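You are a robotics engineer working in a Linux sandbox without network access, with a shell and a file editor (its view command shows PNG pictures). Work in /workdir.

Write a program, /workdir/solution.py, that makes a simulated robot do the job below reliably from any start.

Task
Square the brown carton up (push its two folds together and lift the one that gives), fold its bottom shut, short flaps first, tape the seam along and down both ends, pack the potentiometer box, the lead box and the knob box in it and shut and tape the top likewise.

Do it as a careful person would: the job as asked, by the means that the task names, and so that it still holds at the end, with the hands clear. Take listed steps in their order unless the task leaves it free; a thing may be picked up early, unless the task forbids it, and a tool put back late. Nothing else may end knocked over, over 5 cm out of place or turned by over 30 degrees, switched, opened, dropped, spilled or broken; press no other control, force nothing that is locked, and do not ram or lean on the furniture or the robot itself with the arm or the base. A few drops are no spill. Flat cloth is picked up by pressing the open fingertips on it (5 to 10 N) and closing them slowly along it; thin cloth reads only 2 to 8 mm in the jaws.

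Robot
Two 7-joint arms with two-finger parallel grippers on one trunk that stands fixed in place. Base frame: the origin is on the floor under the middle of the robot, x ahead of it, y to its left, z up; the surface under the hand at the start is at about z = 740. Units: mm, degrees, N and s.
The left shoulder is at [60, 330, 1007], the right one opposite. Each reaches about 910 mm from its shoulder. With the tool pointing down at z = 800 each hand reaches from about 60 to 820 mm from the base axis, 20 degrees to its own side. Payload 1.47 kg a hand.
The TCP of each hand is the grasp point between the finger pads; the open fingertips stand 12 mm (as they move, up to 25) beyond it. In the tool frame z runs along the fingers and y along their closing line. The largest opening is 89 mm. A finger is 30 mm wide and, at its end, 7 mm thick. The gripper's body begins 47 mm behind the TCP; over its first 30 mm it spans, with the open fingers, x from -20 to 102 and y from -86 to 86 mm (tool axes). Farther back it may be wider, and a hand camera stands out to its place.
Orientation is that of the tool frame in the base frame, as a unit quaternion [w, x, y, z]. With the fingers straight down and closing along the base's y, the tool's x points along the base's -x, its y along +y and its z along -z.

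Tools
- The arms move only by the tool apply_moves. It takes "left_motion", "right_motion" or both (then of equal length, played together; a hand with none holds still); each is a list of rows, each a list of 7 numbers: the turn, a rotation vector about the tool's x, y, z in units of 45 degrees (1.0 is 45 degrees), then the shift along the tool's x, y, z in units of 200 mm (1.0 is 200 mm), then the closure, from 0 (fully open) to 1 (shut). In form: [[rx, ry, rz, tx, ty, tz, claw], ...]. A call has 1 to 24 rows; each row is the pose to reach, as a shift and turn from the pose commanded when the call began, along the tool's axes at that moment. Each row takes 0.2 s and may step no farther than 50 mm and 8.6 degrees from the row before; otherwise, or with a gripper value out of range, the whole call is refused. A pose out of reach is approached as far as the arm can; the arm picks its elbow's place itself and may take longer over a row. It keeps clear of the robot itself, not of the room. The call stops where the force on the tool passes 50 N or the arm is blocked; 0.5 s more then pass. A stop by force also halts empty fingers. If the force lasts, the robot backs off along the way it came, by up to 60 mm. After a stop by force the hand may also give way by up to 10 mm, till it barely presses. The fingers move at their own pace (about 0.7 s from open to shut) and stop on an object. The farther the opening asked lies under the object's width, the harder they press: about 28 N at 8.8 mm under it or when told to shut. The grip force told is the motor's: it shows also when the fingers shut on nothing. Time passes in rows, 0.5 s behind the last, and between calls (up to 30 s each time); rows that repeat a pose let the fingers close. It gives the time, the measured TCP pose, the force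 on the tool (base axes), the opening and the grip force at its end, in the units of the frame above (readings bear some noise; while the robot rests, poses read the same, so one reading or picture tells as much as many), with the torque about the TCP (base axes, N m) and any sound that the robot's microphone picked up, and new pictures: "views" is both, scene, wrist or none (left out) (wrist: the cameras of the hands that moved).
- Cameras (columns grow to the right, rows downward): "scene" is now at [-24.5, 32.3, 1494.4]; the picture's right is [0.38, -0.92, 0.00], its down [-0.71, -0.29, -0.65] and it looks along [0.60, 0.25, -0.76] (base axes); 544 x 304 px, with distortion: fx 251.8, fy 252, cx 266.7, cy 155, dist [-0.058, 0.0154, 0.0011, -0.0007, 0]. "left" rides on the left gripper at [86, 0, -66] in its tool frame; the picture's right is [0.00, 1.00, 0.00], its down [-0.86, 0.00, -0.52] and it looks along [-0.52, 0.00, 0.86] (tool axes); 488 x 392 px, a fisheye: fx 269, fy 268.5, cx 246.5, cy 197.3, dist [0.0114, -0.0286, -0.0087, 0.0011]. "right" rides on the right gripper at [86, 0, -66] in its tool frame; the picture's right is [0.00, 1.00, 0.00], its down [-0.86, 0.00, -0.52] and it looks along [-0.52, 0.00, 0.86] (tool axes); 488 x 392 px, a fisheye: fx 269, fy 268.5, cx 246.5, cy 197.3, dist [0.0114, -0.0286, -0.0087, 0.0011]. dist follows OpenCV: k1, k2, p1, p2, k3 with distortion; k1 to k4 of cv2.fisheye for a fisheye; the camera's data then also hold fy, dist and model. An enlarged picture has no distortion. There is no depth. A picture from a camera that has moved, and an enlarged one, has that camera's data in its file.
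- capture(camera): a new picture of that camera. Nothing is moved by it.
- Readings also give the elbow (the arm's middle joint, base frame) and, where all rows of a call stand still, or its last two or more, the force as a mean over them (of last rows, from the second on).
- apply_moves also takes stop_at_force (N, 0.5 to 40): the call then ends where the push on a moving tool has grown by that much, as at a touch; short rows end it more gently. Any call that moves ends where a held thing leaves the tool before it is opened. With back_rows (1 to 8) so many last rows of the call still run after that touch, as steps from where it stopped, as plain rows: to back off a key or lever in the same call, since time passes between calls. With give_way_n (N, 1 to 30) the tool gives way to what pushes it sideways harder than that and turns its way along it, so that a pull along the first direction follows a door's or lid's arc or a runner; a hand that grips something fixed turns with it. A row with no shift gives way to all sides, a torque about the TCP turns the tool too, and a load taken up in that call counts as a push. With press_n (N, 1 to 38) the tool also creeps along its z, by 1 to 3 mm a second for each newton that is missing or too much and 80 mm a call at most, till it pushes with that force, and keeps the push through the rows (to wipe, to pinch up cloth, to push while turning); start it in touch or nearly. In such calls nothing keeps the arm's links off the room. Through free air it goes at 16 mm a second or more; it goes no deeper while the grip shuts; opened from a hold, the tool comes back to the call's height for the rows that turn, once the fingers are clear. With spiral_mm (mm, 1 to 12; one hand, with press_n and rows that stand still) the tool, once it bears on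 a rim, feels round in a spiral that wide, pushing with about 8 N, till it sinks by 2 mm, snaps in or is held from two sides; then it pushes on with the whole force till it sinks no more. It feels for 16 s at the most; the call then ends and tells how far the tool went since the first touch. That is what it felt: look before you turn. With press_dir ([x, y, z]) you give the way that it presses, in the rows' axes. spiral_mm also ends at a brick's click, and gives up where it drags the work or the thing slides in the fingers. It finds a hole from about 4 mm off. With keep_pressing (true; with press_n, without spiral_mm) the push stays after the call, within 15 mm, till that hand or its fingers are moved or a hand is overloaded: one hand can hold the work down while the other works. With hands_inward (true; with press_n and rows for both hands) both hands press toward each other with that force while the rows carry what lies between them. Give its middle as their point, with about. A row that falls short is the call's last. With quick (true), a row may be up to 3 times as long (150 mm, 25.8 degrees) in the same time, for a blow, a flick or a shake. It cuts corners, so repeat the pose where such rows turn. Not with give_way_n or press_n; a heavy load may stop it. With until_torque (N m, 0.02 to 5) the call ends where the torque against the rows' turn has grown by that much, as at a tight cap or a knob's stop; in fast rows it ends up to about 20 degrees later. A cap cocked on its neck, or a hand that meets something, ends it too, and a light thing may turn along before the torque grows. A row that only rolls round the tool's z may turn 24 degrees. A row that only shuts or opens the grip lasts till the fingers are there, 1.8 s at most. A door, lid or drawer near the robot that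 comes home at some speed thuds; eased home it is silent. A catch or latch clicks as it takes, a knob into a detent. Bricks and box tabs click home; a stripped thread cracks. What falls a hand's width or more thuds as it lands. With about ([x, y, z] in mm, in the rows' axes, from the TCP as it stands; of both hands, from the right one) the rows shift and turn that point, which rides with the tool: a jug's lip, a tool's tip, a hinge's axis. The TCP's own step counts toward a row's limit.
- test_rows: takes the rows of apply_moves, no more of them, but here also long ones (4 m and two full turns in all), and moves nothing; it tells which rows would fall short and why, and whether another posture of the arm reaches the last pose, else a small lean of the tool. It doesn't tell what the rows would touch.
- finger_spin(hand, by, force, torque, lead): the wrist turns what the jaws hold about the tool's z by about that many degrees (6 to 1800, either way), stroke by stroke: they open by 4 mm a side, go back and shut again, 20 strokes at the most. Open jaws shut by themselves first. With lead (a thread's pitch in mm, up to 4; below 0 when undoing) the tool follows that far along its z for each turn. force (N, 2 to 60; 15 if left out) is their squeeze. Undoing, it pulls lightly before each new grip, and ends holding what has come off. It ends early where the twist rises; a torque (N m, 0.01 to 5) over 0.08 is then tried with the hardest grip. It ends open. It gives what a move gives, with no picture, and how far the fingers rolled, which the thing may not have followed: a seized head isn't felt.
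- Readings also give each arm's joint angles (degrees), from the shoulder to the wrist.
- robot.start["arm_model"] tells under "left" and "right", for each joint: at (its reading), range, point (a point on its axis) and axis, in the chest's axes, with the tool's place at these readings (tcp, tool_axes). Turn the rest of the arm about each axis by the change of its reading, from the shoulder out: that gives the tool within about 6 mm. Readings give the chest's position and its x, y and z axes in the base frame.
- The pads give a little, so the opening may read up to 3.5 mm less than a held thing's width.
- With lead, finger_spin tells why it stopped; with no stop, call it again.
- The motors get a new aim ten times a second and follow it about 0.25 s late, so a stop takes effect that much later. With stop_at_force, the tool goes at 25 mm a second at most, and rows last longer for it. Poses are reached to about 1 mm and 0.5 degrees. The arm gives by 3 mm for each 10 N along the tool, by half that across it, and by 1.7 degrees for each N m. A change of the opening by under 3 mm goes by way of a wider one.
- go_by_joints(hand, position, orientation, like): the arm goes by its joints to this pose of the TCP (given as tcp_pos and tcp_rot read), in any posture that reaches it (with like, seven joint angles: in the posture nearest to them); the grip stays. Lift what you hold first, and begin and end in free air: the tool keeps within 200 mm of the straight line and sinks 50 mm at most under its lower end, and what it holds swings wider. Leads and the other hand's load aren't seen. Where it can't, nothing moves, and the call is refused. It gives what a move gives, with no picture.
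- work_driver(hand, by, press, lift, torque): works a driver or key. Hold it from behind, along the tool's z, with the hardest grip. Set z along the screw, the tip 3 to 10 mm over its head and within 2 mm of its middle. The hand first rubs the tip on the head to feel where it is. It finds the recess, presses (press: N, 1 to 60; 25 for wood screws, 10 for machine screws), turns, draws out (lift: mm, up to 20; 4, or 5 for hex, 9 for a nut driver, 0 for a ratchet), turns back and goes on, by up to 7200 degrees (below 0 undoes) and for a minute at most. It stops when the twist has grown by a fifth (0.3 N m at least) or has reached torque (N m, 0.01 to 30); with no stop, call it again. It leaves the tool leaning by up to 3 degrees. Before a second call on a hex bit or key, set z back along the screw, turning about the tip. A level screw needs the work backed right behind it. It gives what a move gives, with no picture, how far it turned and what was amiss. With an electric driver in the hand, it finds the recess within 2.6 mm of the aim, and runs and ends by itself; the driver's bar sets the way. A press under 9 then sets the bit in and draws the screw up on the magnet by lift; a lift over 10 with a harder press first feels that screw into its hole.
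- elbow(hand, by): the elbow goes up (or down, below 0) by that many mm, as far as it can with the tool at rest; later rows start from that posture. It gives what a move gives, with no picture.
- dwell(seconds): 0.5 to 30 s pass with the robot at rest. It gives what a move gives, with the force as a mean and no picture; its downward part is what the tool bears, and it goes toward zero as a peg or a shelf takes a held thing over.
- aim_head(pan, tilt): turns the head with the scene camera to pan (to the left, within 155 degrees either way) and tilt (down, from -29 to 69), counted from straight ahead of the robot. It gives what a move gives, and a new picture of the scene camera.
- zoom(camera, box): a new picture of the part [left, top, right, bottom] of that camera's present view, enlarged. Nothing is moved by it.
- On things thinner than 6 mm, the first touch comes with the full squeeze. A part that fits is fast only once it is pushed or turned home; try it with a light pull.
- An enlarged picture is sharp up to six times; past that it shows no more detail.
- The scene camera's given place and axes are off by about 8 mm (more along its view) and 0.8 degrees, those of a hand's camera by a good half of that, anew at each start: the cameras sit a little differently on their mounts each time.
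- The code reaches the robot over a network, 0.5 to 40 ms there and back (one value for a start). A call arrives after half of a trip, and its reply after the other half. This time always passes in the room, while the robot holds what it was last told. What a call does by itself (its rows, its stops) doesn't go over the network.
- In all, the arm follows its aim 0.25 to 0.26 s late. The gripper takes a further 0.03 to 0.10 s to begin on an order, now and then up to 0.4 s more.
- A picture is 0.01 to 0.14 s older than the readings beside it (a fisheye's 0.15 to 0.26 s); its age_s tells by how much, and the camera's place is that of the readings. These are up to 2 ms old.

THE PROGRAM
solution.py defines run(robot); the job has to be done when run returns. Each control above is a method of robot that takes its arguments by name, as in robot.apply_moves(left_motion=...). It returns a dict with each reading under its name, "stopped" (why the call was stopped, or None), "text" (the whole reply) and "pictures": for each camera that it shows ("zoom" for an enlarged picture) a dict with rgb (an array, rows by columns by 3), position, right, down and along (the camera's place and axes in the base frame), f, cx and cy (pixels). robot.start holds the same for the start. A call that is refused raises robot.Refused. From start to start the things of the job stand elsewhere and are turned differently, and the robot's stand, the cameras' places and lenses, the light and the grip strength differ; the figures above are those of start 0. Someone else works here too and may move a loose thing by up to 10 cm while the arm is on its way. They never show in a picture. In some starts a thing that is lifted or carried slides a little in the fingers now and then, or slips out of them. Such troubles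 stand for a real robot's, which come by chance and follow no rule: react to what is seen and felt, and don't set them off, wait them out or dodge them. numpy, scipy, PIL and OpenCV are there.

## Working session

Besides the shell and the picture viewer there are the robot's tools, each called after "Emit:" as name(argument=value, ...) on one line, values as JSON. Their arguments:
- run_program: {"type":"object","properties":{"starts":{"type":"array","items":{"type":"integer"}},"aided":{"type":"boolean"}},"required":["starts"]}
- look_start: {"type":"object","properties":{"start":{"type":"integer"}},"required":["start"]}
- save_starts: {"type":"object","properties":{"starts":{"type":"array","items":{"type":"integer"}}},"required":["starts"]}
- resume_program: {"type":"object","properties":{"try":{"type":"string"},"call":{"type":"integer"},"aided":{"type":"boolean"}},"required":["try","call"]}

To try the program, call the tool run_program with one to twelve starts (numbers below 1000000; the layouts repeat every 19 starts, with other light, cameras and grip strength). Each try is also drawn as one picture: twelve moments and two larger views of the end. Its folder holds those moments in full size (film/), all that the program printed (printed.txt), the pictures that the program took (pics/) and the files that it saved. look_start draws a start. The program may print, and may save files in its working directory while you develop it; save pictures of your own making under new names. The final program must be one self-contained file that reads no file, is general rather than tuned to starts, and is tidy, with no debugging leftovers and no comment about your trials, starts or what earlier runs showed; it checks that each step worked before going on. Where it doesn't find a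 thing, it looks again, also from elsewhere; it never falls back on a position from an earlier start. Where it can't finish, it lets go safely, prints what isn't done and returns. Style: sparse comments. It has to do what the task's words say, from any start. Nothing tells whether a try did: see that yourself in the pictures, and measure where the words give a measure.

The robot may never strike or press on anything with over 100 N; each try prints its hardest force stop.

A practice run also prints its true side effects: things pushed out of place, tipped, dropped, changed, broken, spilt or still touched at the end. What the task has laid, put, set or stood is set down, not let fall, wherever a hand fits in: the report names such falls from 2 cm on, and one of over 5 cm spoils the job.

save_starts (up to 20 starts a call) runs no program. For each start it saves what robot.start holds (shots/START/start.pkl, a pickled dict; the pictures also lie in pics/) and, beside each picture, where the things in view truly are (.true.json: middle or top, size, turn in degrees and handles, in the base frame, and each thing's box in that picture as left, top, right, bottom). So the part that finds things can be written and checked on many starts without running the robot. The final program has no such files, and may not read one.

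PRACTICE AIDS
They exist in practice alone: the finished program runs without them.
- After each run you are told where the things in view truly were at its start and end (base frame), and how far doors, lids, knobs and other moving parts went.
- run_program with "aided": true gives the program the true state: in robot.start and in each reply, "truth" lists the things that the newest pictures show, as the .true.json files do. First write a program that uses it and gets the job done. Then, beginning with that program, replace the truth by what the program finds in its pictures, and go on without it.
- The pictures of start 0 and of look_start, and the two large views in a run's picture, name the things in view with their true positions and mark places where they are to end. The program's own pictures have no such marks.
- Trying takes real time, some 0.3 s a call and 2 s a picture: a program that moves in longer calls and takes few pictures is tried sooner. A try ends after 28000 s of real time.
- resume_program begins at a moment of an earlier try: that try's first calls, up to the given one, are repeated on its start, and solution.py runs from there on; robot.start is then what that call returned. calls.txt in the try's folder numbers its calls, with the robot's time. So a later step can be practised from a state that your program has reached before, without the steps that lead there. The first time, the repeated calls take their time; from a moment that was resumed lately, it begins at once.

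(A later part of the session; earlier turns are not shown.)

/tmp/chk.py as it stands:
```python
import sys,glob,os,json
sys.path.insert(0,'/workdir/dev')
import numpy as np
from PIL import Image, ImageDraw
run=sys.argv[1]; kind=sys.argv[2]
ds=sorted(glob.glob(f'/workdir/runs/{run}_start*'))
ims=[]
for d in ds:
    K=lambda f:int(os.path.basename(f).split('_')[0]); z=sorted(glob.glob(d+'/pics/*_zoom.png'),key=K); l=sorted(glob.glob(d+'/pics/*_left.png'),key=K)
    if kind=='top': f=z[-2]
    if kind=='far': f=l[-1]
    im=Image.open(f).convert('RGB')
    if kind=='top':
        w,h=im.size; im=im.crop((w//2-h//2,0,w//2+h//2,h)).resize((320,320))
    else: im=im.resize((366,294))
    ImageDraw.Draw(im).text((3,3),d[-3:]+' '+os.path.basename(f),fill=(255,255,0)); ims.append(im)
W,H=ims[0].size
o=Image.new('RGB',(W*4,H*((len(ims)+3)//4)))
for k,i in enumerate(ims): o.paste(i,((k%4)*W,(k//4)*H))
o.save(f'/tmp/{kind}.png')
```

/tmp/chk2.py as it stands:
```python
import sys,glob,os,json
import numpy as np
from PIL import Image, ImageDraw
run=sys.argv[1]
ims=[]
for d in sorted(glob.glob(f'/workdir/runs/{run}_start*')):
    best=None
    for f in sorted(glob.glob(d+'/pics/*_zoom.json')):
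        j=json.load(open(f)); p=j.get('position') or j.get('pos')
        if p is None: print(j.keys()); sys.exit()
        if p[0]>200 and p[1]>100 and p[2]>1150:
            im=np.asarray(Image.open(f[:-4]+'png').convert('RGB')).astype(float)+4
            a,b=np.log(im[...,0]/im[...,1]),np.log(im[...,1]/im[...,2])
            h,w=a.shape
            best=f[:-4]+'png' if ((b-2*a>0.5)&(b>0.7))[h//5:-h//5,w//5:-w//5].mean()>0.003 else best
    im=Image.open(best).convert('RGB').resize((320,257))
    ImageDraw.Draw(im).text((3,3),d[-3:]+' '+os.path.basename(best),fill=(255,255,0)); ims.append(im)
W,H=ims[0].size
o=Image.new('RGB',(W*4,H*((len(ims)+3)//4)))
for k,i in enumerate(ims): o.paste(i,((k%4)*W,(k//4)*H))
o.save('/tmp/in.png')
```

Emit:
run_program(starts=[446,447,448,449,450,451,452,453,454,455,456,457])

```text
start 446: the program ran to its end; ended at 1098 s after 610 calls; force stops 0; side effects: none; picture: runs/093_start446/film.png
truly, at the start (base frame, mm): brown carton middle [593.0, 0.0, 742.0], turned -87.0 degrees; potentiometer box middle [491.0, 197.0, 760.0], turned -95.0 degrees; brown carton inside top [548.0, -2.0, 818.0], turned -87.0 degrees; lead box middle [598.0, 328.0, 760.0], turned -76.0 degrees; knob box middle [718.0, 244.0, 760.0], turned -130.0 degrees; brown carton front bottom flap middle [504.0, -4.0, 742.0], turned to 0.0 degrees (shut 90.0, open 0.0); brown carton left bottom flap middle [506.0, 31.0, 748.0], turned to 0.0 degrees (shut 90.0, open 0.0); brown carton back bottom flap middle [511.0, -154.0, 751.0], turned to 0.0 degrees (shut 90.0, open 0.0); brown carton left wall middle [591.0, 35.0, 748.0], turned to 2.0 degrees (shut 90.0, open 0.0); brown carton back wall middle [600.0, -150.0, 751.0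], turned to 178.0 degrees (shut 90.0, open 0.0); brown carton left top flap middle [676.0, 39.0, 748.0], turned to 0.0 degrees (shut 90.0, open 0.0); brown carton front top flap middle [682.0, 4.0, 742.0], turned to 0.0 degrees (shut 90.0, open 0.0); brown carton back top flap middle [688.0, -146.0, 751.0], turned to 0.0 degrees (shut 90.0, open 0.0); red tape gun middle [591.0, -337.0, 769.0], turned 24.0 degrees
truly, at the end (base frame, mm): brown carton middle [517.0, -46.0, 792.0], turned 179.0 degrees; brown carton back top flap middle [512.0, 69.0, 843.0], turned to 89.9 degrees (shut 90.0, open 0.0); brown carton right top flap middle [441.0, 33.0, 839.0], turned to 89.7 degrees (shut 90.0, open 0.0)
truly, parts that move: brown carton front bottom flap turns from 90 (shut) to 0 (open) degrees: 0 at the start, 0 to 90.4 on the way, 90 at the end; brown carton left bottom flap turns from 90 (shut) to 0 (open) degrees: 0 at the start, 0 to 161.8 on the way, 89.7 at the end; brown carton back bottom flap turns from 90 (shut) to 0 (open) degrees: 0 at the start, 0 to 90.4 on the way, 90 at the end; brown carton left wall turns from 90 (shut) to 0 (open) degrees: 2 at the start, 2 to 135 on the way, 87.4 at the end; brown carton back wall turns from 90 (shut) to 0 (open) degrees: 178 at the start, 45 to 178 on the way, 92.6 at the end; brown carton left top flap turns from 90 (shut) to 0 (open) degrees: 0 at the start, -0.6 to 105.7 on the way, 89.7 at the end; brown carton front top flap turns from 90 (shut) to 0 (open) degrees: 0 at the start, -71 to 90 on the way, 90 at the end; brown carton back top flap turns from 90 (shut) to 0 (open) degrees: 0 at the start, -70.6 to 89.9 on the way, 89.9 at the end
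Trouble: a move was stopped: stopped in row 12 (right hand): the held thing left the tool; the commanded pose is now the measured one
Trouble: a move was stopped: stopped in row 4 (right hand): the held thing left the tool; the commanded pose is now the measured one
The carton is packed and taped.

start 447: the program ran to its end; ended at 1056 s after 597 calls; force stops 0; side effects: none; picture: runs/093_start447/film.png
truly, at the start (base frame, mm): brown carton middle [618.0, 37.0, 742.0], turned -90.0 degrees; potentiometer box middle [498.0, 227.0, 760.0], turned -33.0 degrees; brown carton inside top [573.0, 37.0, 818.0], turned -90.0 degrees; lead box middle [629.0, 357.0, 760.0], turned -179.0 degrees; knob box middle [728.0, 223.0, 760.0], turned -123.0 degrees; brown carton back bottom flap middle [529.0, -113.0, 751.0], turned to 0.0 degrees (shut 90.0, open 0.0); brown carton front bottom flap middle [529.0, 37.0, 742.0], turned to 0.0 degrees (shut 90.0, open 0.0); brown carton left bottom flap middle [533.0, 73.0, 748.0], turned to 0.0 degrees (shut 90.0, open 0.0); brown carton back wall middle [618.0, -113.0, 751.0], turned to 178.0 degrees (shut 90.0, open 0.0); brown carton left wall middle [618.0, 72.0, 748.0], turned to 2.0 degrees (shut 90.0, open 0.0); brown carton left top flap middle [703.0, 72.0, 748.0], turned to 0.0 degrees (shut 90.0, open 0.0); brown carton back top flap middle [707.0, -113.0, 751.0], turned to 0.0 degrees (shut 90.0, open 0.0)
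truly, at the end (base frame, mm): brown carton middle [528.0, -42.0, 792.0], turned -179.0 degrees; brown carton back top flap middle [521.0, 73.0, 844.0], turned to 89.3 degrees (shut 90.0, open 0.0); brown carton right top flap middle [451.0, 35.0, 839.0], turned to 89.7 degrees (shut 90.0, open 0.0)
truly, parts that move: brown carton back bottom flap turns from 90 (shut) to 0 (open) degrees: 0 at the start, 0 to 90.6 on the way, 90 at the end; brown carton front bottom flap turns from 90 (shut) to 0 (open) degrees: 0 at the start, 0 to 90.4 on the way, 90 at the end; brown carton left bottom flap turns from 90 (shut) to 0 (open) degrees: 0 at the start, 0 to 160.5 on the way, 89.7 at the end; brown carton back wall turns from 90 (shut) to 0 (open) degrees: 178 at the start, 45 to 178 on the way, 92.6 at the end; brown carton left wall turns from 90 (shut) to 0 (open) degrees: 2 at the start, 2 to 135 on the way, 87.4 at the end; brown carton left top flap turns from 90 (shut) to 0 (open) degrees: 0 at the start, -0.4 to 104.6 on the way, 89.7 at the end; brown carton back top flap turns from 90 (shut) to 0 (open) degrees: 0 at the start, -71.9 to 89.3 on the way, 89.3 at the end; brown carton front top flap turns from 90 (shut) to 0 (open) degrees: 0 at the start, -71 to 89.6 on the way, 89.6 at the end
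Trouble: the tape can't be seen all along the seam and down both ends
Trouble: a move was stopped: stopped in row 8 (left hand): the held thing left the tool; the commanded pose is now the measured one
The carton is packed and taped.

start 448: the program ran to its end; ended at 864 s after 468 calls; force stops 0; side effects: none; picture: runs/093_start448/film.png
truly, at the start (base frame, mm): potentiometer box middle [377.0, 364.0, 760.0], turned 142.0 degrees; brown carton inside top [468.0, 68.0, 818.0], turned -120.0 degrees; lead box middle [531.0, 295.0, 760.0], turned -89.0 degrees; knob box middle [639.0, 256.0, 760.0], turned 141.0 degrees; brown carton back wall middle [431.0, -84.0, 751.0], turned to 178.0 degrees (shut 90.0, open 0.0); brown carton left wall middle [524.0, 75.0, 748.0], turned to 2.0 degrees (shut 90.0, open 0.0); brown carton back bottom flap middle [354.0, -40.0, 751.0], turned to 0.0 degrees (shut 90.0, open 0.0); brown carton front bottom flap middle [430.0, 90.0, 742.0], turned to 0.0 degrees (shut 90.0, open 0.0); brown carton back top flap middle [508.0, -129.0, 751.0], turned to 0.0 degrees (shut 90.0, open 0.0); brown carton left bottom flap middle [451.0, 118.0, 748.0], turned to 0.0 degrees (shut 90.0, open 0.0); brown carton front top flap middle [583.0, 0.0, 742.0], turned to 0.0 degrees (shut 90.0, open 0.0); brown carton left top flap middle [597.0, 33.0, 748.0], turned to 0.0 degrees (shut 90.0, open 0.0); brown carton right bottom flap middle [340.0, -72.0, 744.0], turned to -0.0 degrees (shut 90.0, open 0.0); carton leaflet middle [808.0, -40.0, 873.0], turned -99.0 degrees
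truly, at the end (base frame, mm): brown carton middle [517.0, -36.0, 792.0], turned 180.0 degrees; brown carton back top flap middle [512.0, 79.0, 843.0], turned to 89.9 degrees (shut 90.0, open 0.0); brown carton right top flap middle [441.0, 43.0, 839.0], turned to 89.7 degrees (shut 90.0, open 0.0)
truly, parts that move: brown carton back wall turns from 90 (shut) to 0 (open) degrees: 178 at the start, 45 to 178 on the way, 92.6 at the end; brown carton left wall turns from 90 (shut) to 0 (open) degrees: 2 at the start, 2 to 135 on the way, 87.4 at the end; brown carton back bottom flap turns from 90 (shut) to 0 (open) degrees: 0 at the start, 0 to 90.6 on the way, 90 at the end; brown carton front bottom flap turns from 90 (shut) to 0 (open) degrees: 0 at the start, 0 to 90.4 on the way, 90 at the end; brown carton back top flap turns from 90 (shut) to 0 (open) degrees: 0 at the start, -74.7 to 90 on the way, 89.9 at the end; brown carton left bottom flap turns from 90 (shut) to 0 (open) degrees: 0 at the start, 0 to 162.3 on the way, 89.7 at the end; brown carton front top flap turns from 90 (shut) to 0 (open) degrees: 0 at the start, -73.9 to 90 on the way, 90 at the end; brown carton left top flap turns from 90 (shut) to 0 (open) degrees: 0 at the start, -0.4 to 100.6 on the way, 89.7 at the end
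The carton is packed and taped.

start 449: the program ran to its end; ended at 874 s after 472 calls; force stops 0; side effects: none; picture: runs/093_start449/film.png
truly, at the start (base frame, mm): potentiometer box middle [525.0, 340.0, 760.0], turned -23.0 degrees; brown carton inside top [526.0, 146.0, 818.0], turned -91.0 degrees; lead box middle [640.0, 471.0, 760.0], turned -4.0 degrees; knob box middle [768.0, 385.0, 760.0], turned -93.0 degrees; brown carton back bottom flap middle [480.0, -3.0, 751.0], turned to 0.0 degrees (shut 90.0, open 0.0); brown carton back wall middle [569.0, -5.0, 751.0], turned to 178.0 degrees (shut 90.0, open 0.0); brown carton front bottom flap middle [482.0, 147.0, 742.0], turned to 0.0 degrees (shut 90.0, open 0.0); brown carton back top flap middle [657.0, -6.0, 751.0], turned to 0.0 degrees (shut 90.0, open 0.0); brown carton left bottom flap middle [487.0, 182.0, 748.0], turned to 0.0 degrees (shut 90.0, open 0.0); brown carton left wall middle [571.0, 180.0, 748.0], turned to 2.0 degrees (shut 90.0, open 0.0); brown carton front top flap middle [660.0, 144.0, 742.0], turned to 0.0 degrees (shut 90.0, open 0.0); red tape gun middle [537.0, -297.0, 769.0], turned 36.0 degrees; brown carton left top flap middle [656.0, 179.0, 748.0], turned to 0.0 degrees (shut 90.0, open 0.0)
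truly, at the end (base frame, mm): brown carton middle [516.0, -42.0, 792.0], turned 180.0 degrees; brown carton back top flap middle [511.0, 73.0, 843.0], turned to 89.9 degrees (shut 90.0, open 0.0); brown carton right top flap middle [440.0, 37.0, 839.0], turned to 89.7 degrees (shut 90.0, open 0.0)
truly, parts that move: brown carton back bottom flap turns from 90 (shut) to 0 (open) degrees: 0 at the start, 0 to 90.5 on the way, 90 at the end; brown carton back wall turns from 90 (shut) to 0 (open) degrees: 178 at the start, 45 to 178 on the way, 92.4 at the end; brown carton front bottom flap turns from 90 (shut) to 0 (open) degrees: 0 at the start, 0 to 90.4 on the way, 90 at the end; brown carton back top flap turns from 90 (shut) to 0 (open) degrees: 0 at the start, -72.6 to 90 on the way, 89.9 at the end; brown carton left bottom flap turns from 90 (shut) to 0 (open) degrees: 0 at the start, 0 to 158 on the way, 89.7 at the end; brown carton left wall turns from 90 (shut) to 0 (open) degrees: 2 at the start, 2 to 135 on the way, 87.6 at the end; brown carton front top flap turns from 90 (shut) to 0 (open) degrees: 0 at the start, -72.6 to 90.1 on the way, 90 at the end; brown carton left top flap turns from 90 (shut) to 0 (open) degrees: 0 at the start, 0 to 104.3 on the way, 89.7 at the end
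The carton is packed and taped.

start 450: the program ran to its end; ended at 1016 s after 552 calls; force stops 0; side effects: none; picture: runs/093_start450/film.png
truly, at the start (base frame, mm): potentiometer box middle [292.0, 242.0, 760.0], turned 92.0 degrees; brown carton inside top [488.0, 79.0, 818.0], turned -126.0 degrees; lead box middle [411.0, 292.0, 760.0], turned 129.0 degrees; knob box middle [561.0, 295.0, 760.0], turned 147.0 degrees; brown carton back wall middle [437.0, -69.0, 751.0], turned to 178.0 degrees (shut 90.0, open 0.0); brown carton back top flap middle [509.0, -121.0, 751.0], turned to 0.0 degrees (shut 90.0, open 0.0); brown carton front top flap middle [596.0, 1.0, 742.0], turned to 0.0 degrees (shut 90.0, open 0.0); brown carton left top flap middle [614.0, 32.0, 748.0], turned to 0.0 degrees (shut 90.0, open 0.0); brown carton left wall middle [544.0, 81.0, 748.0], turned to 2.0 degrees (shut 90.0, open 0.0); brown carton back bottom flap middle [365.0, -18.0, 751.0], turned to 0.0 degrees (shut 90.0, open 0.0); brown carton front bottom flap middle [452.0, 104.0, 742.0], turned to 0.0 degrees (shut 90.0, open 0.0); brown carton left bottom flap middle [475.0, 131.0, 748.0], turned to 0.0 degrees (shut 90.0, open 0.0); carton leaflet middle [795.0, -32.0, 873.0], turned -96.0 degrees; brown carton right bottom flap middle [347.0, -49.0, 744.0], turned to -0.0 degrees (shut 90.0, open 0.0); red tape gun middle [429.0, -372.0, 769.0], turned 22.0 degrees
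truly, at the end (base frame, mm): brown carton middle [523.0, -34.0, 794.0], turned -179.0 degrees; brown carton back top flap middle [514.0, 82.0, 844.0], turned to 89.0 degrees (shut 90.0, open 0.0); brown carton right top flap middle [444.0, 44.0, 840.0], turned to 89.7 degrees (shut 90.0, open 0.0)
truly, parts that move: brown carton back wall turns from 90 (shut) to 0 (open) degrees: 178 at the start, 45 to 178 on the way, 92.6 at the end; brown carton back top flap turns from 90 (shut) to 0 (open) degrees: 0 at the start, -74 to 89.9 on the way, 89 at the end; brown carton front top flap turns from 90 (shut) to 0 (open) degrees: 0 at the start, -71.2 to 88.9 on the way, 88.9 at the end; brown carton left top flap turns from 90 (shut) to 0 (open) degrees: 0 at the start, -0.6 to 109 on the way, 89.7 at the end; brown carton left wall turns from 90 (shut) to 0 (open) degrees: 2 at the start, 2 to 135 on the way, 87.4 at the end; brown carton back bottom flap turns from 90 (shut) to 0 (open) degrees: 0 at the start, 0 to 88.9 on the way, 88.8 at the end; brown carton front bottom flap turns from 90 (shut) to 0 (open) degrees: 0 at the start, 0 to 89.3 on the way, 89.3 at the end; brown carton left bottom flap turns from 90 (shut) to 0 (open) degrees: 0 at the start, 0 to 159.4 on the way, 89.7 at the end
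Trouble: the tape gun has swung in the fingers
The carton is packed and taped.

start 451: the program ran to its end; ended at 908 s after 539 calls; force stops 0; side effects: none; picture: runs/093_start451/film.png
truly, at the start (base frame, mm): brown carton middle [382.0, 128.0, 742.0], turned -98.0 degrees; potentiometer box middle [325.0, 390.0, 760.0], turned 173.0 degrees; brown carton inside top [338.0, 134.0, 818.0], turned -98.0 degrees; lead box middle [537.0, 288.0, 760.0], turned -113.0 degrees; knob box middle [616.0, 444.0, 760.0], turned 120.0 degrees; brown carton front top flap middle [470.0, 115.0, 742.0], turned to 0.0 degrees (shut 90.0, open 0.0); brown carton left top flap middle [471.0, 151.0, 748.0], turned to 0.0 degrees (shut 90.0, open 0.0); brown carton back top flap middle [449.0, -33.0, 751.0], turned to 0.0 degrees (shut 90.0, open 0.0); brown carton left wall middle [387.0, 163.0, 748.0], turned to 2.0 degrees (shut 90.0, open 0.0); brown carton back wall middle [361.0, -21.0, 751.0], turned to 178.0 degrees (shut 90.0, open 0.0); brown carton left bottom flap middle [303.0, 175.0, 748.0], turned to 0.0 degrees (shut 90.0, open 0.0); brown carton front bottom flap middle [294.0, 140.0, 742.0], turned to 0.0 degrees (shut 90.0, open 0.0); brown carton back bottom flap middle [273.0, -8.0, 751.0], turned to 0.0 degrees (shut 90.0, open 0.0); carton leaflet middle [779.0, 100.0, 873.0], turned -99.0 degrees
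truly, at the end (base frame, mm): brown carton middle [496.0, -35.0, 792.0], turned -179.0 degrees; brown carton back top flap middle [487.0, 80.0, 843.0], turned to 89.8 degrees (shut 90.0, open 0.0); brown carton right top flap middle [417.0, 42.0, 839.0], turned to 89.7 degrees (shut 90.0, open 0.0)
truly, parts that move: brown carton front top flap turns from 90 (shut) to 0 (open) degrees: 0 at the start, -71.7 to 90 on the way, 90 at the end; brown carton left top flap turns from 90 (shut) to 0 (open) degrees: 0 at the start, 0 to 105.4 on the way, 89.7 at the end; brown carton back top flap turns from 90 (shut) to 0 (open) degrees: 0 at the start, -71.5 to 89.8 on the way, 89.8 at the end; brown carton left wall turns from 90 (shut) to 0 (open) degrees: 2 at the start, 2 to 135 on the way, 87.4 at the end; brown carton back wall turns from 90 (shut) to 0 (open) degrees: 178 at the start, 45 to 178 on the way, 92.6 at the end; brown carton left bottom flap turns from 90 (shut) to 0 (open) degrees: 0 at the start, 0 to 160.7 on the way, 89.7 at the end; brown carton front bottom flap turns from 90 (shut) to 0 (open) degrees: 0 at the start, 0 to 90.4 on the way, 90 at the end; brown carton back bottom flap turns from 90 (shut) to 0 (open) degrees: 0 at the start, 0 to 90.6 on the way, 90 at the end
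The carton is packed and taped.

start 452: the program ran to its end; ended at 875 s after 474 calls; force stops 0; side effects: none; picture: runs/093_start452/film.png
truly, at the start (base frame, mm): brown carton middle [442.0, -21.0, 742.0], turned -106.0 degrees; potentiometer box middle [440.0, 246.0, 760.0], turned 152.0 degrees; brown carton inside top [399.0, -9.0, 818.0], turned -106.0 degrees; lead box middle [659.0, 374.0, 760.0], turned 166.0 degrees; knob box middle [675.0, 253.0, 760.0], turned 17.0 degrees; brown carton back wall middle [400.0, -165.0, 751.0], turned to 178.0 degrees (shut 90.0, open 0.0); brown carton back top flap middle [485.0, -190.0, 751.0], turned to 0.0 degrees (shut 90.0, open 0.0); brown carton left wall middle [452.0, 12.0, 748.0], turned to 2.0 degrees (shut 90.0, open 0.0); brown carton front top flap middle [527.0, -46.0, 742.0], turned to 0.0 degrees (shut 90.0, open 0.0); brown carton left top flap middle [533.0, -11.0, 748.0], turned to 0.0 degrees (shut 90.0, open 0.0); brown carton back bottom flap middle [315.0, -140.0, 751.0], turned to 0.0 degrees (shut 90.0, open 0.0); brown carton front bottom flap middle [356.0, 4.0, 742.0], turned to 0.0 degrees (shut 90.0, open 0.0); brown carton left bottom flap middle [370.0, 36.0, 748.0], turned to 0.0 degrees (shut 90.0, open 0.0); carton leaflet middle [825.0, -30.0, 873.0], turned -78.0 degrees; red tape gun middle [527.0, -421.0, 769.0], turned 20.0 degrees
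truly, at the end (base frame, mm): brown carton middle [514.0, -38.0, 792.0], turned 179.0 degrees; brown carton back top flap middle [511.0, 78.0, 844.0], turned to 88.7 degrees (shut 90.0, open 0.0); brown carton right top flap middle [439.0, 42.0, 839.0], turned to 89.7 degrees (shut 90.0, open 0.0)
truly, parts that move: brown carton back wall turns from 90 (shut) to 0 (open) degrees: 178 at the start, 45 to 178 on the way, 92.3 at the end; brown carton back top flap turns from 90 (shut) to 0 (open) degrees: 0 at the start, -73.6 to 90 on the way, 88.7 at the end; brown carton left wall turns from 90 (shut) to 0 (open) degrees: 2 at the start, 2 to 135 on the way, 87.7 at the end; brown carton front top flap turns from 90 (shut) to 0 (open) degrees: 0 at the start, -73.3 to 88.9 on the way, 88.9 at the end; brown carton left top flap turns from 90 (shut) to 0 (open) degrees: 0 at the start, -0.2 to 105.9 on the way, 89.7 at the end; brown carton back bottom flap turns from 90 (shut) to 0 (open) degrees: 0 at the start, 0 to 90.5 on the way, 90 at the end; brown carton front bottom flap turns from 90 (shut) to 0 (open) degrees: 0 at the start, 0 to 90.4 on the way, 90 at the end; brown carton left bottom flap turns from 90 (shut) to 0 (open) degrees: 0 at the start, 0 to 159.4 on the way, 89.7 at the end
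The carton is packed and taped.

start 453: the program ran to its end; ended at 928 s after 516 calls; force stops 0; side effects: none; picture: runs/093_start453/film.png
truly, at the start (base frame, mm): brown carton middle [554.0, -17.0, 742.0], turned -75.0 degrees; potentiometer box middle [438.0, 361.0, 760.0], turned 174.0 degrees; brown carton inside top [511.0, -29.0, 818.0], turned -75.0 degrees; lead box middle [489.0, 243.0, 760.0], turned -81.0 degrees; knob box middle [660.0, 322.0, 760.0], turned -27.0 degrees; brown carton left bottom flap middle [463.0, -5.0, 748.0], turned to 0.0 degrees (shut 90.0, open 0.0); brown carton front bottom flap middle [469.0, -40.0, 742.0], turned to 0.0 degrees (shut 90.0, open 0.0); brown carton left wall middle [545.0, 17.0, 748.0], turned to 2.0 degrees (shut 90.0, open 0.0); brown carton back bottom flap middle [507.0, -185.0, 751.0], turned to 0.0 degrees (shut 90.0, open 0.0); brown carton back wall middle [593.0, -162.0, 751.0], turned to 178.0 degrees (shut 90.0, open 0.0); brown carton left top flap middle [628.0, 38.0, 748.0], turned to 0.0 degrees (shut 90.0, open 0.0); brown carton front top flap middle [640.0, 5.0, 742.0], turned to 0.0 degrees (shut 90.0, open 0.0); brown carton back top flap middle [679.0, -140.0, 751.0], turned to 0.0 degrees (shut 90.0, open 0.0); red tape gun middle [597.0, -380.0, 769.0], turned 5.0 degrees
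truly, at the end (base frame, mm): brown carton middle [522.0, -54.0, 792.0], turned -178.0 degrees; brown carton back top flap middle [512.0, 61.0, 844.0], turned to 88.9 degrees (shut 90.0, open 0.0)
truly, parts that move: brown carton left bottom flap turns from 90 (shut) to 0 (open) degrees: 0 at the start, 0 to 160.4 on the way, 89.7 at the end; brown carton front bottom flap turns from 90 (shut) to 0 (open) degrees: 0 at the start, 0 to 90.4 on the way, 90 at the end; brown carton left wall turns from 90 (shut) to 0 (open) degrees: 2 at the start, 2 to 135 on the way, 87.4 at the end; brown carton back bottom flap turns from 90 (shut) to 0 (open) degrees: 0 at the start, 0 to 90.6 on the way, 90 at the end; brown carton back wall turns from 90 (shut) to 0 (open) degrees: 178 at the start, 45 to 178 on the way, 92.6 at the end; brown carton left top flap turns from 90 (shut) to 0 (open) degrees: 0 at the start, -0.6 to 105.7 on the way, 89.7 at the end; brown carton front top flap turns from 90 (shut) to 0 (open) degrees: 0 at the start, -71.4 to 89 on the way, 89 at the end; brown carton back top flap turns from 90 (shut) to 0 (open) degrees: 0 at the start, -71.7 to 88.9 on the way, 88.9 at the end
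Trouble: a move was stopped: stopped in row 10 (right hand): the held thing left the tool; the commanded pose is now the measured one
Trouble: a move was stopped: stopped in row 8 (right hand): the held thing left the tool; the commanded pose is now the measured one
The carton is packed and taped.

start 454: the program ran to its end; ended at 861 s after 451 calls; force stops 0; side effects: none; picture: runs/093_start454/film.png
truly, at the start (base frame, mm): brown carton middle [468.0, 87.0, 742.0], turned -90.0 degrees; potentiometer box middle [353.0, 400.0, 760.0], turned 176.0 degrees; brown carton inside top [423.0, 87.0, 818.0], turned -90.0 degrees; lead box middle [492.0, 354.0, 760.0], turned 101.0 degrees; knob box middle [649.0, 271.0, 760.0], turned 50.0 degrees; brown carton back wall middle [468.0, -62.0, 751.0], turned to 178.0 degrees (shut 90.0, open 0.0); brown carton back bottom flap middle [379.0, -62.0, 751.0], turned to 0.0 degrees (shut 90.0, open 0.0); brown carton back top flap middle [557.0, -63.0, 751.0], turned to 0.0 degrees (shut 90.0, open 0.0); brown carton left wall middle [468.0, 123.0, 748.0], turned to 2.0 degrees (shut 90.0, open 0.0); brown carton front bottom flap middle [379.0, 87.0, 742.0], turned to 0.0 degrees (shut 90.0, open 0.0); brown carton left bottom flap middle [383.0, 123.0, 748.0], turned to 0.0 degrees (shut 90.0, open 0.0); brown carton front top flap middle [557.0, 87.0, 742.0], turned to 0.0 degrees (shut 90.0, open 0.0); brown carton left top flap middle [553.0, 123.0, 748.0], turned to 0.0 degrees (shut 90.0, open 0.0)
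truly, at the end (base frame, mm): brown carton middle [519.0, -33.0, 792.0], turned -179.0 degrees; brown carton back top flap middle [510.0, 82.0, 843.0], turned to 89.9 degrees (shut 90.0, open 0.0); brown carton right top flap middle [440.0, 43.0, 839.0], turned to 89.7 degrees (shut 90.0, open 0.0)
truly, parts that move: brown carton back wall turns from 90 (shut) to 0 (open) degrees: 178 at the start, 45 to 178 on the way, 92.6 at the end; brown carton back bottom flap turns from 90 (shut) to 0 (open) degrees: 0 at the start, 0 to 90.6 on the way, 90 at the end; brown carton back top flap turns from 90 (shut) to 0 (open) degrees: 0 at the start, -71 to 90 on the way, 89.9 at the end; brown carton left wall turns from 90 (shut) to 0 (open) degrees: 2 at the start, 2 to 135 on the way, 87.4 at the end; brown carton front bottom flap turns from 90 (shut) to 0 (open) degrees: 0 at the start, 0 to 90.4 on the way, 90 at the end; brown carton left bottom flap turns from 90 (shut) to 0 (open) degrees: 0 at the start, 0 to 162.6 on the way, 89.7 at the end; brown carton front top flap turns from 90 (shut) to 0 (open) degrees: 0 at the start, -71.7 to 90 on the way, 90 at the end; brown carton left top flap turns from 90 (shut) to 0 (open) degrees: 0 at the start, 0 to 106.2 on the way, 89.7 at the end
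The carton is packed and taped.

start 455: the program ran to its end; ended at 883 s after 470 calls; force stops 0; side effects: none; picture: runs/093_start455/film.png
truly, at the start (base frame, mm): brown carton middle [576.0, 62.0, 742.0], turned -87.0 degrees; potentiometer box middle [616.0, 397.0, 760.0], turned 94.0 degrees; brown carton inside top [531.0, 60.0, 818.0], turned -87.0 degrees; lead box middle [715.0, 262.0, 760.0], turned 34.0 degrees; knob box middle [782.0, 390.0, 760.0], turned -137.0 degrees; brown carton back bottom flap middle [494.0, -92.0, 751.0], turned to 0.0 degrees (shut 90.0, open 0.0); brown carton back wall middle [583.0, -88.0, 751.0], turned to 178.0 degrees (shut 90.0, open 0.0); brown carton front bottom flap middle [487.0, 57.0, 742.0], turned to 0.0 degrees (shut 90.0, open 0.0); brown carton left bottom flap middle [489.0, 93.0, 748.0], turned to 0.0 degrees (shut 90.0, open 0.0); brown carton left wall middle [574.0, 97.0, 748.0], turned to 2.0 degrees (shut 90.0, open 0.0); brown carton back top flap middle [672.0, -83.0, 751.0], turned to 0.0 degrees (shut 90.0, open 0.0); brown carton front top flap middle [664.0, 66.0, 742.0], turned to 0.0 degrees (shut 90.0, open 0.0); brown carton left top flap middle [659.0, 101.0, 748.0], turned to 0.0 degrees (shut 90.0, open 0.0); red tape gun middle [704.0, -380.0, 769.0], turned 29.0 degrees
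truly, at the end (base frame, mm): brown carton middle [527.0, -34.0, 792.0], turned -180.0 degrees; brown carton back top flap middle [521.0, 82.0, 843.0], turned to 89.9 degrees (shut 90.0, open 0.0); brown carton right top flap middle [450.0, 44.0, 839.0], turned to 89.7 degrees (shut 90.0, open 0.0)
truly, parts that move: brown carton back bottom flap turns from 90 (shut) to 0 (open) degrees: 0 at the start, 0 to 90.5 on the way, 90 at the end; brown carton back wall turns from 90 (shut) to 0 (open) degrees: 178 at the start, 45 to 178 on the way, 91.9 at the end; brown carton front bottom flap turns from 90 (shut) to 0 (open) degrees: 0 at the start, 0 to 90.4 on the way, 90 at the end; brown carton left bottom flap turns from 90 (shut) to 0 (open) degrees: 0 at the start, 0 to 160.2 on the way, 89.7 at the end; brown carton left wall turns from 90 (shut) to 0 (open) degrees: 2 at the start, 2 to 135 on the way, 88.1 at the end; brown carton back top flap turns from 90 (shut) to 0 (open) degrees: 0 at the start, -71.3 to 90 on the way, 89.9 at the end; brown carton front top flap turns from 90 (shut) to 0 (open) degrees: 0 at the start, -71.7 to 90 on the way, 90 at the end; brown carton left top flap turns from 90 (shut) to 0 (open) degrees: 0 at the start, -0.6 to 104.1 on the way, 89.7 at the end
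The carton is packed and taped.

start 456: the program ran to its end; ended at 873 s after 477 calls; force stops 0; side effects: none; picture: runs/093_start456/film.png
truly, at the start (base frame, mm): brown carton middle [515.0, 99.0, 742.0], turned -76.0 degrees; potentiometer box middle [518.0, 340.0, 760.0], turned -14.0 degrees; brown carton inside top [472.0, 89.0, 818.0], turned -76.0 degrees; lead box middle [495.0, 498.0, 760.0], turned 79.0 degrees; knob box middle [719.0, 398.0, 760.0], turned -140.0 degrees; brown carton front bottom flap middle [429.0, 78.0, 742.0], turned to 0.0 degrees (shut 90.0, open 0.0); brown carton left bottom flap middle [425.0, 113.0, 748.0], turned to 0.0 degrees (shut 90.0, open 0.0); brown carton back bottom flap middle [464.0, -67.0, 751.0], turned to 0.0 degrees (shut 90.0, open 0.0); brown carton left wall middle [507.0, 133.0, 748.0], turned to 2.0 degrees (shut 90.0, open 0.0); brown carton back wall middle [551.0, -47.0, 751.0], turned to 178.0 degrees (shut 90.0, open 0.0); brown carton front top flap middle [602.0, 120.0, 742.0], turned to 0.0 degrees (shut 90.0, open 0.0); brown carton left top flap middle [590.0, 153.0, 748.0], turned to 0.0 degrees (shut 90.0, open 0.0); brown carton back top flap middle [637.0, -26.0, 751.0], turned to 0.0 degrees (shut 90.0, open 0.0); red tape gun middle [521.0, -255.0, 769.0], turned 25.0 degrees; carton leaflet middle [835.0, -7.0, 873.0], turned -97.0 degrees
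truly, at the end (base frame, mm): brown carton middle [518.0, -34.0, 792.0], turned -179.0 degrees; brown carton back top flap middle [509.0, 82.0, 843.0], turned to 89.9 degrees (shut 90.0, open 0.0); brown carton right top flap middle [439.0, 43.0, 839.0], turned to 89.7 degrees (shut 90.0, open 0.0)
truly, parts that move: brown carton front bottom flap turns from 90 (shut) to 0 (open) degrees: 0 at the start, 0 to 90.4 on the way, 90 at the end; brown carton left bottom flap turns from 90 (shut) to 0 (open) degrees: 0 at the start, 0 to 161.6 on the way, 89.7 at the end; brown carton back bottom flap turns from 90 (shut) to 0 (open) degrees: 0 at the start, 0 to 90.6 on the way, 90 at the end; brown carton left wall turns from 90 (shut) to 0 (open) degrees: 2 at the start, 2 to 135 on the way, 87.4 at the end; brown carton back wall turns from 90 (shut) to 0 (open) degrees: 178 at the start, 45 to 178 on the way, 92.6 at the end; brown carton front top flap turns from 90 (shut) to 0 (open) degrees: 0 at the start, -71.4 to 90 on the way, 90 at the end; brown carton left top flap turns from 90 (shut) to 0 (open) degrees: 0 at the start, 0 to 105.1 on the way, 89.7 at the end; brown carton back top flap turns from 90 (shut) to 0 (open) degrees: 0 at the start, -71.5 to 89.9 on the way, 89.9 at the end
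The carton is packed and taped.

start 457: the program ran to its end; ended at 897 s after 498 calls; force stops 0; side effects: none; picture: runs/093_start457/film.png
truly, at the start (base frame, mm): potentiometer box middle [474.0, 269.0, 760.0], turned -62.0 degrees; brown carton inside top [489.0, 66.0, 818.0], turned -101.0 degrees; lead box middle [701.0, 204.0, 760.0], turned -17.0 degrees; knob box middle [679.0, 357.0, 760.0], turned -95.0 degrees; brown carton back bottom flap middle [418.0, -73.0, 751.0], turned to 0.0 degrees (shut 90.0, open 0.0); brown carton back wall middle [505.0, -90.0, 751.0], turned to 178.0 degrees (shut 90.0, open 0.0); brown carton front bottom flap middle [446.0, 74.0, 742.0], turned to 0.0 degrees (shut 90.0, open 0.0); brown carton back top flap middle [593.0, -106.0, 751.0], turned to 0.0 degrees (shut 90.0, open 0.0); brown carton left bottom flap middle [456.0, 108.0, 748.0], turned to 0.0 degrees (shut 90.0, open 0.0); brown carton left wall middle [539.0, 92.0, 748.0], turned to 2.0 degrees (shut 90.0, open 0.0); brown carton front top flap middle [620.0, 41.0, 742.0], turned to 0.0 degrees (shut 90.0, open 0.0); brown carton left top flap middle [623.0, 76.0, 748.0], turned to 0.0 degrees (shut 90.0, open 0.0); red tape gun middle [547.0, -374.0, 769.0], turned 10.0 degrees
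truly, at the end (base frame, mm): brown carton middle [519.0, -33.0, 792.0], turned 180.0 degrees; brown carton back top flap middle [516.0, 82.0, 843.0], turned to 90.0 degrees (shut 90.0, open 0.0); brown carton right top flap middle [444.0, 45.0, 839.0], turned to 89.7 degrees (shut 90.0, open 0.0)
truly, parts that move: brown carton back bottom flap turns from 90 (shut) to 0 (open) degrees: 0 at the start, 0 to 90.6 on the way, 90 at the end; brown carton back wall turns from 90 (shut) to 0 (open) degrees: 178 at the start, 45 to 178 on the way, 91.6 at the end; brown carton front bottom flap turns from 90 (shut) to 0 (open) degrees: 0 at the start, 0 to 90.4 on the way, 90 at the end; brown carton back top flap turns from 90 (shut) to 0 (open) degrees: 0 at the start, -72 to 90 on the way, 90 at the end; brown carton left bottom flap turns from 90 (shut) to 0 (open) degrees: 0 at the start, 0 to 160.4 on the way, 89.7 at the end; brown carton left wall turns from 90 (shut) to 0 (open) degrees: 2 at the start, 2 to 135 on the way, 88.4 at the end; brown carton front top flap turns from 90 (shut) to 0 (open) degrees: 0 at the start, -70.5 to 90 on the way, 90 at the end; brown carton left top flap turns from 90 (shut) to 0 (open) degrees: 0 at the start, -0.4 to 103.6 on the way, 89.7 at the end
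Trouble: a move was stopped: stopped (right hand): the held thing left the tool; the commanded pose is now the measured one
The carton is packed and taped.
```

```bash
cd /workdir; cmp solution.py solution_092.py && echo same
python3 /tmp/chk.py 093 top; python3 /tmp/chk.py 093 far; python3 /tmp/chk2.py 093; ls -la /tmp/top.png /tmp/far.png /tmp/in.png
```

```text
same
-rw-r--r-- 1 agent agent 1507708 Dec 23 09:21 /tmp/far.png
-rw-r--r-- 1 agent agent 1112400 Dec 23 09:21 /tmp/in.png
-rw-r--r-- 1 agent agent 1299717 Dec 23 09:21 /tmp/top.png
```

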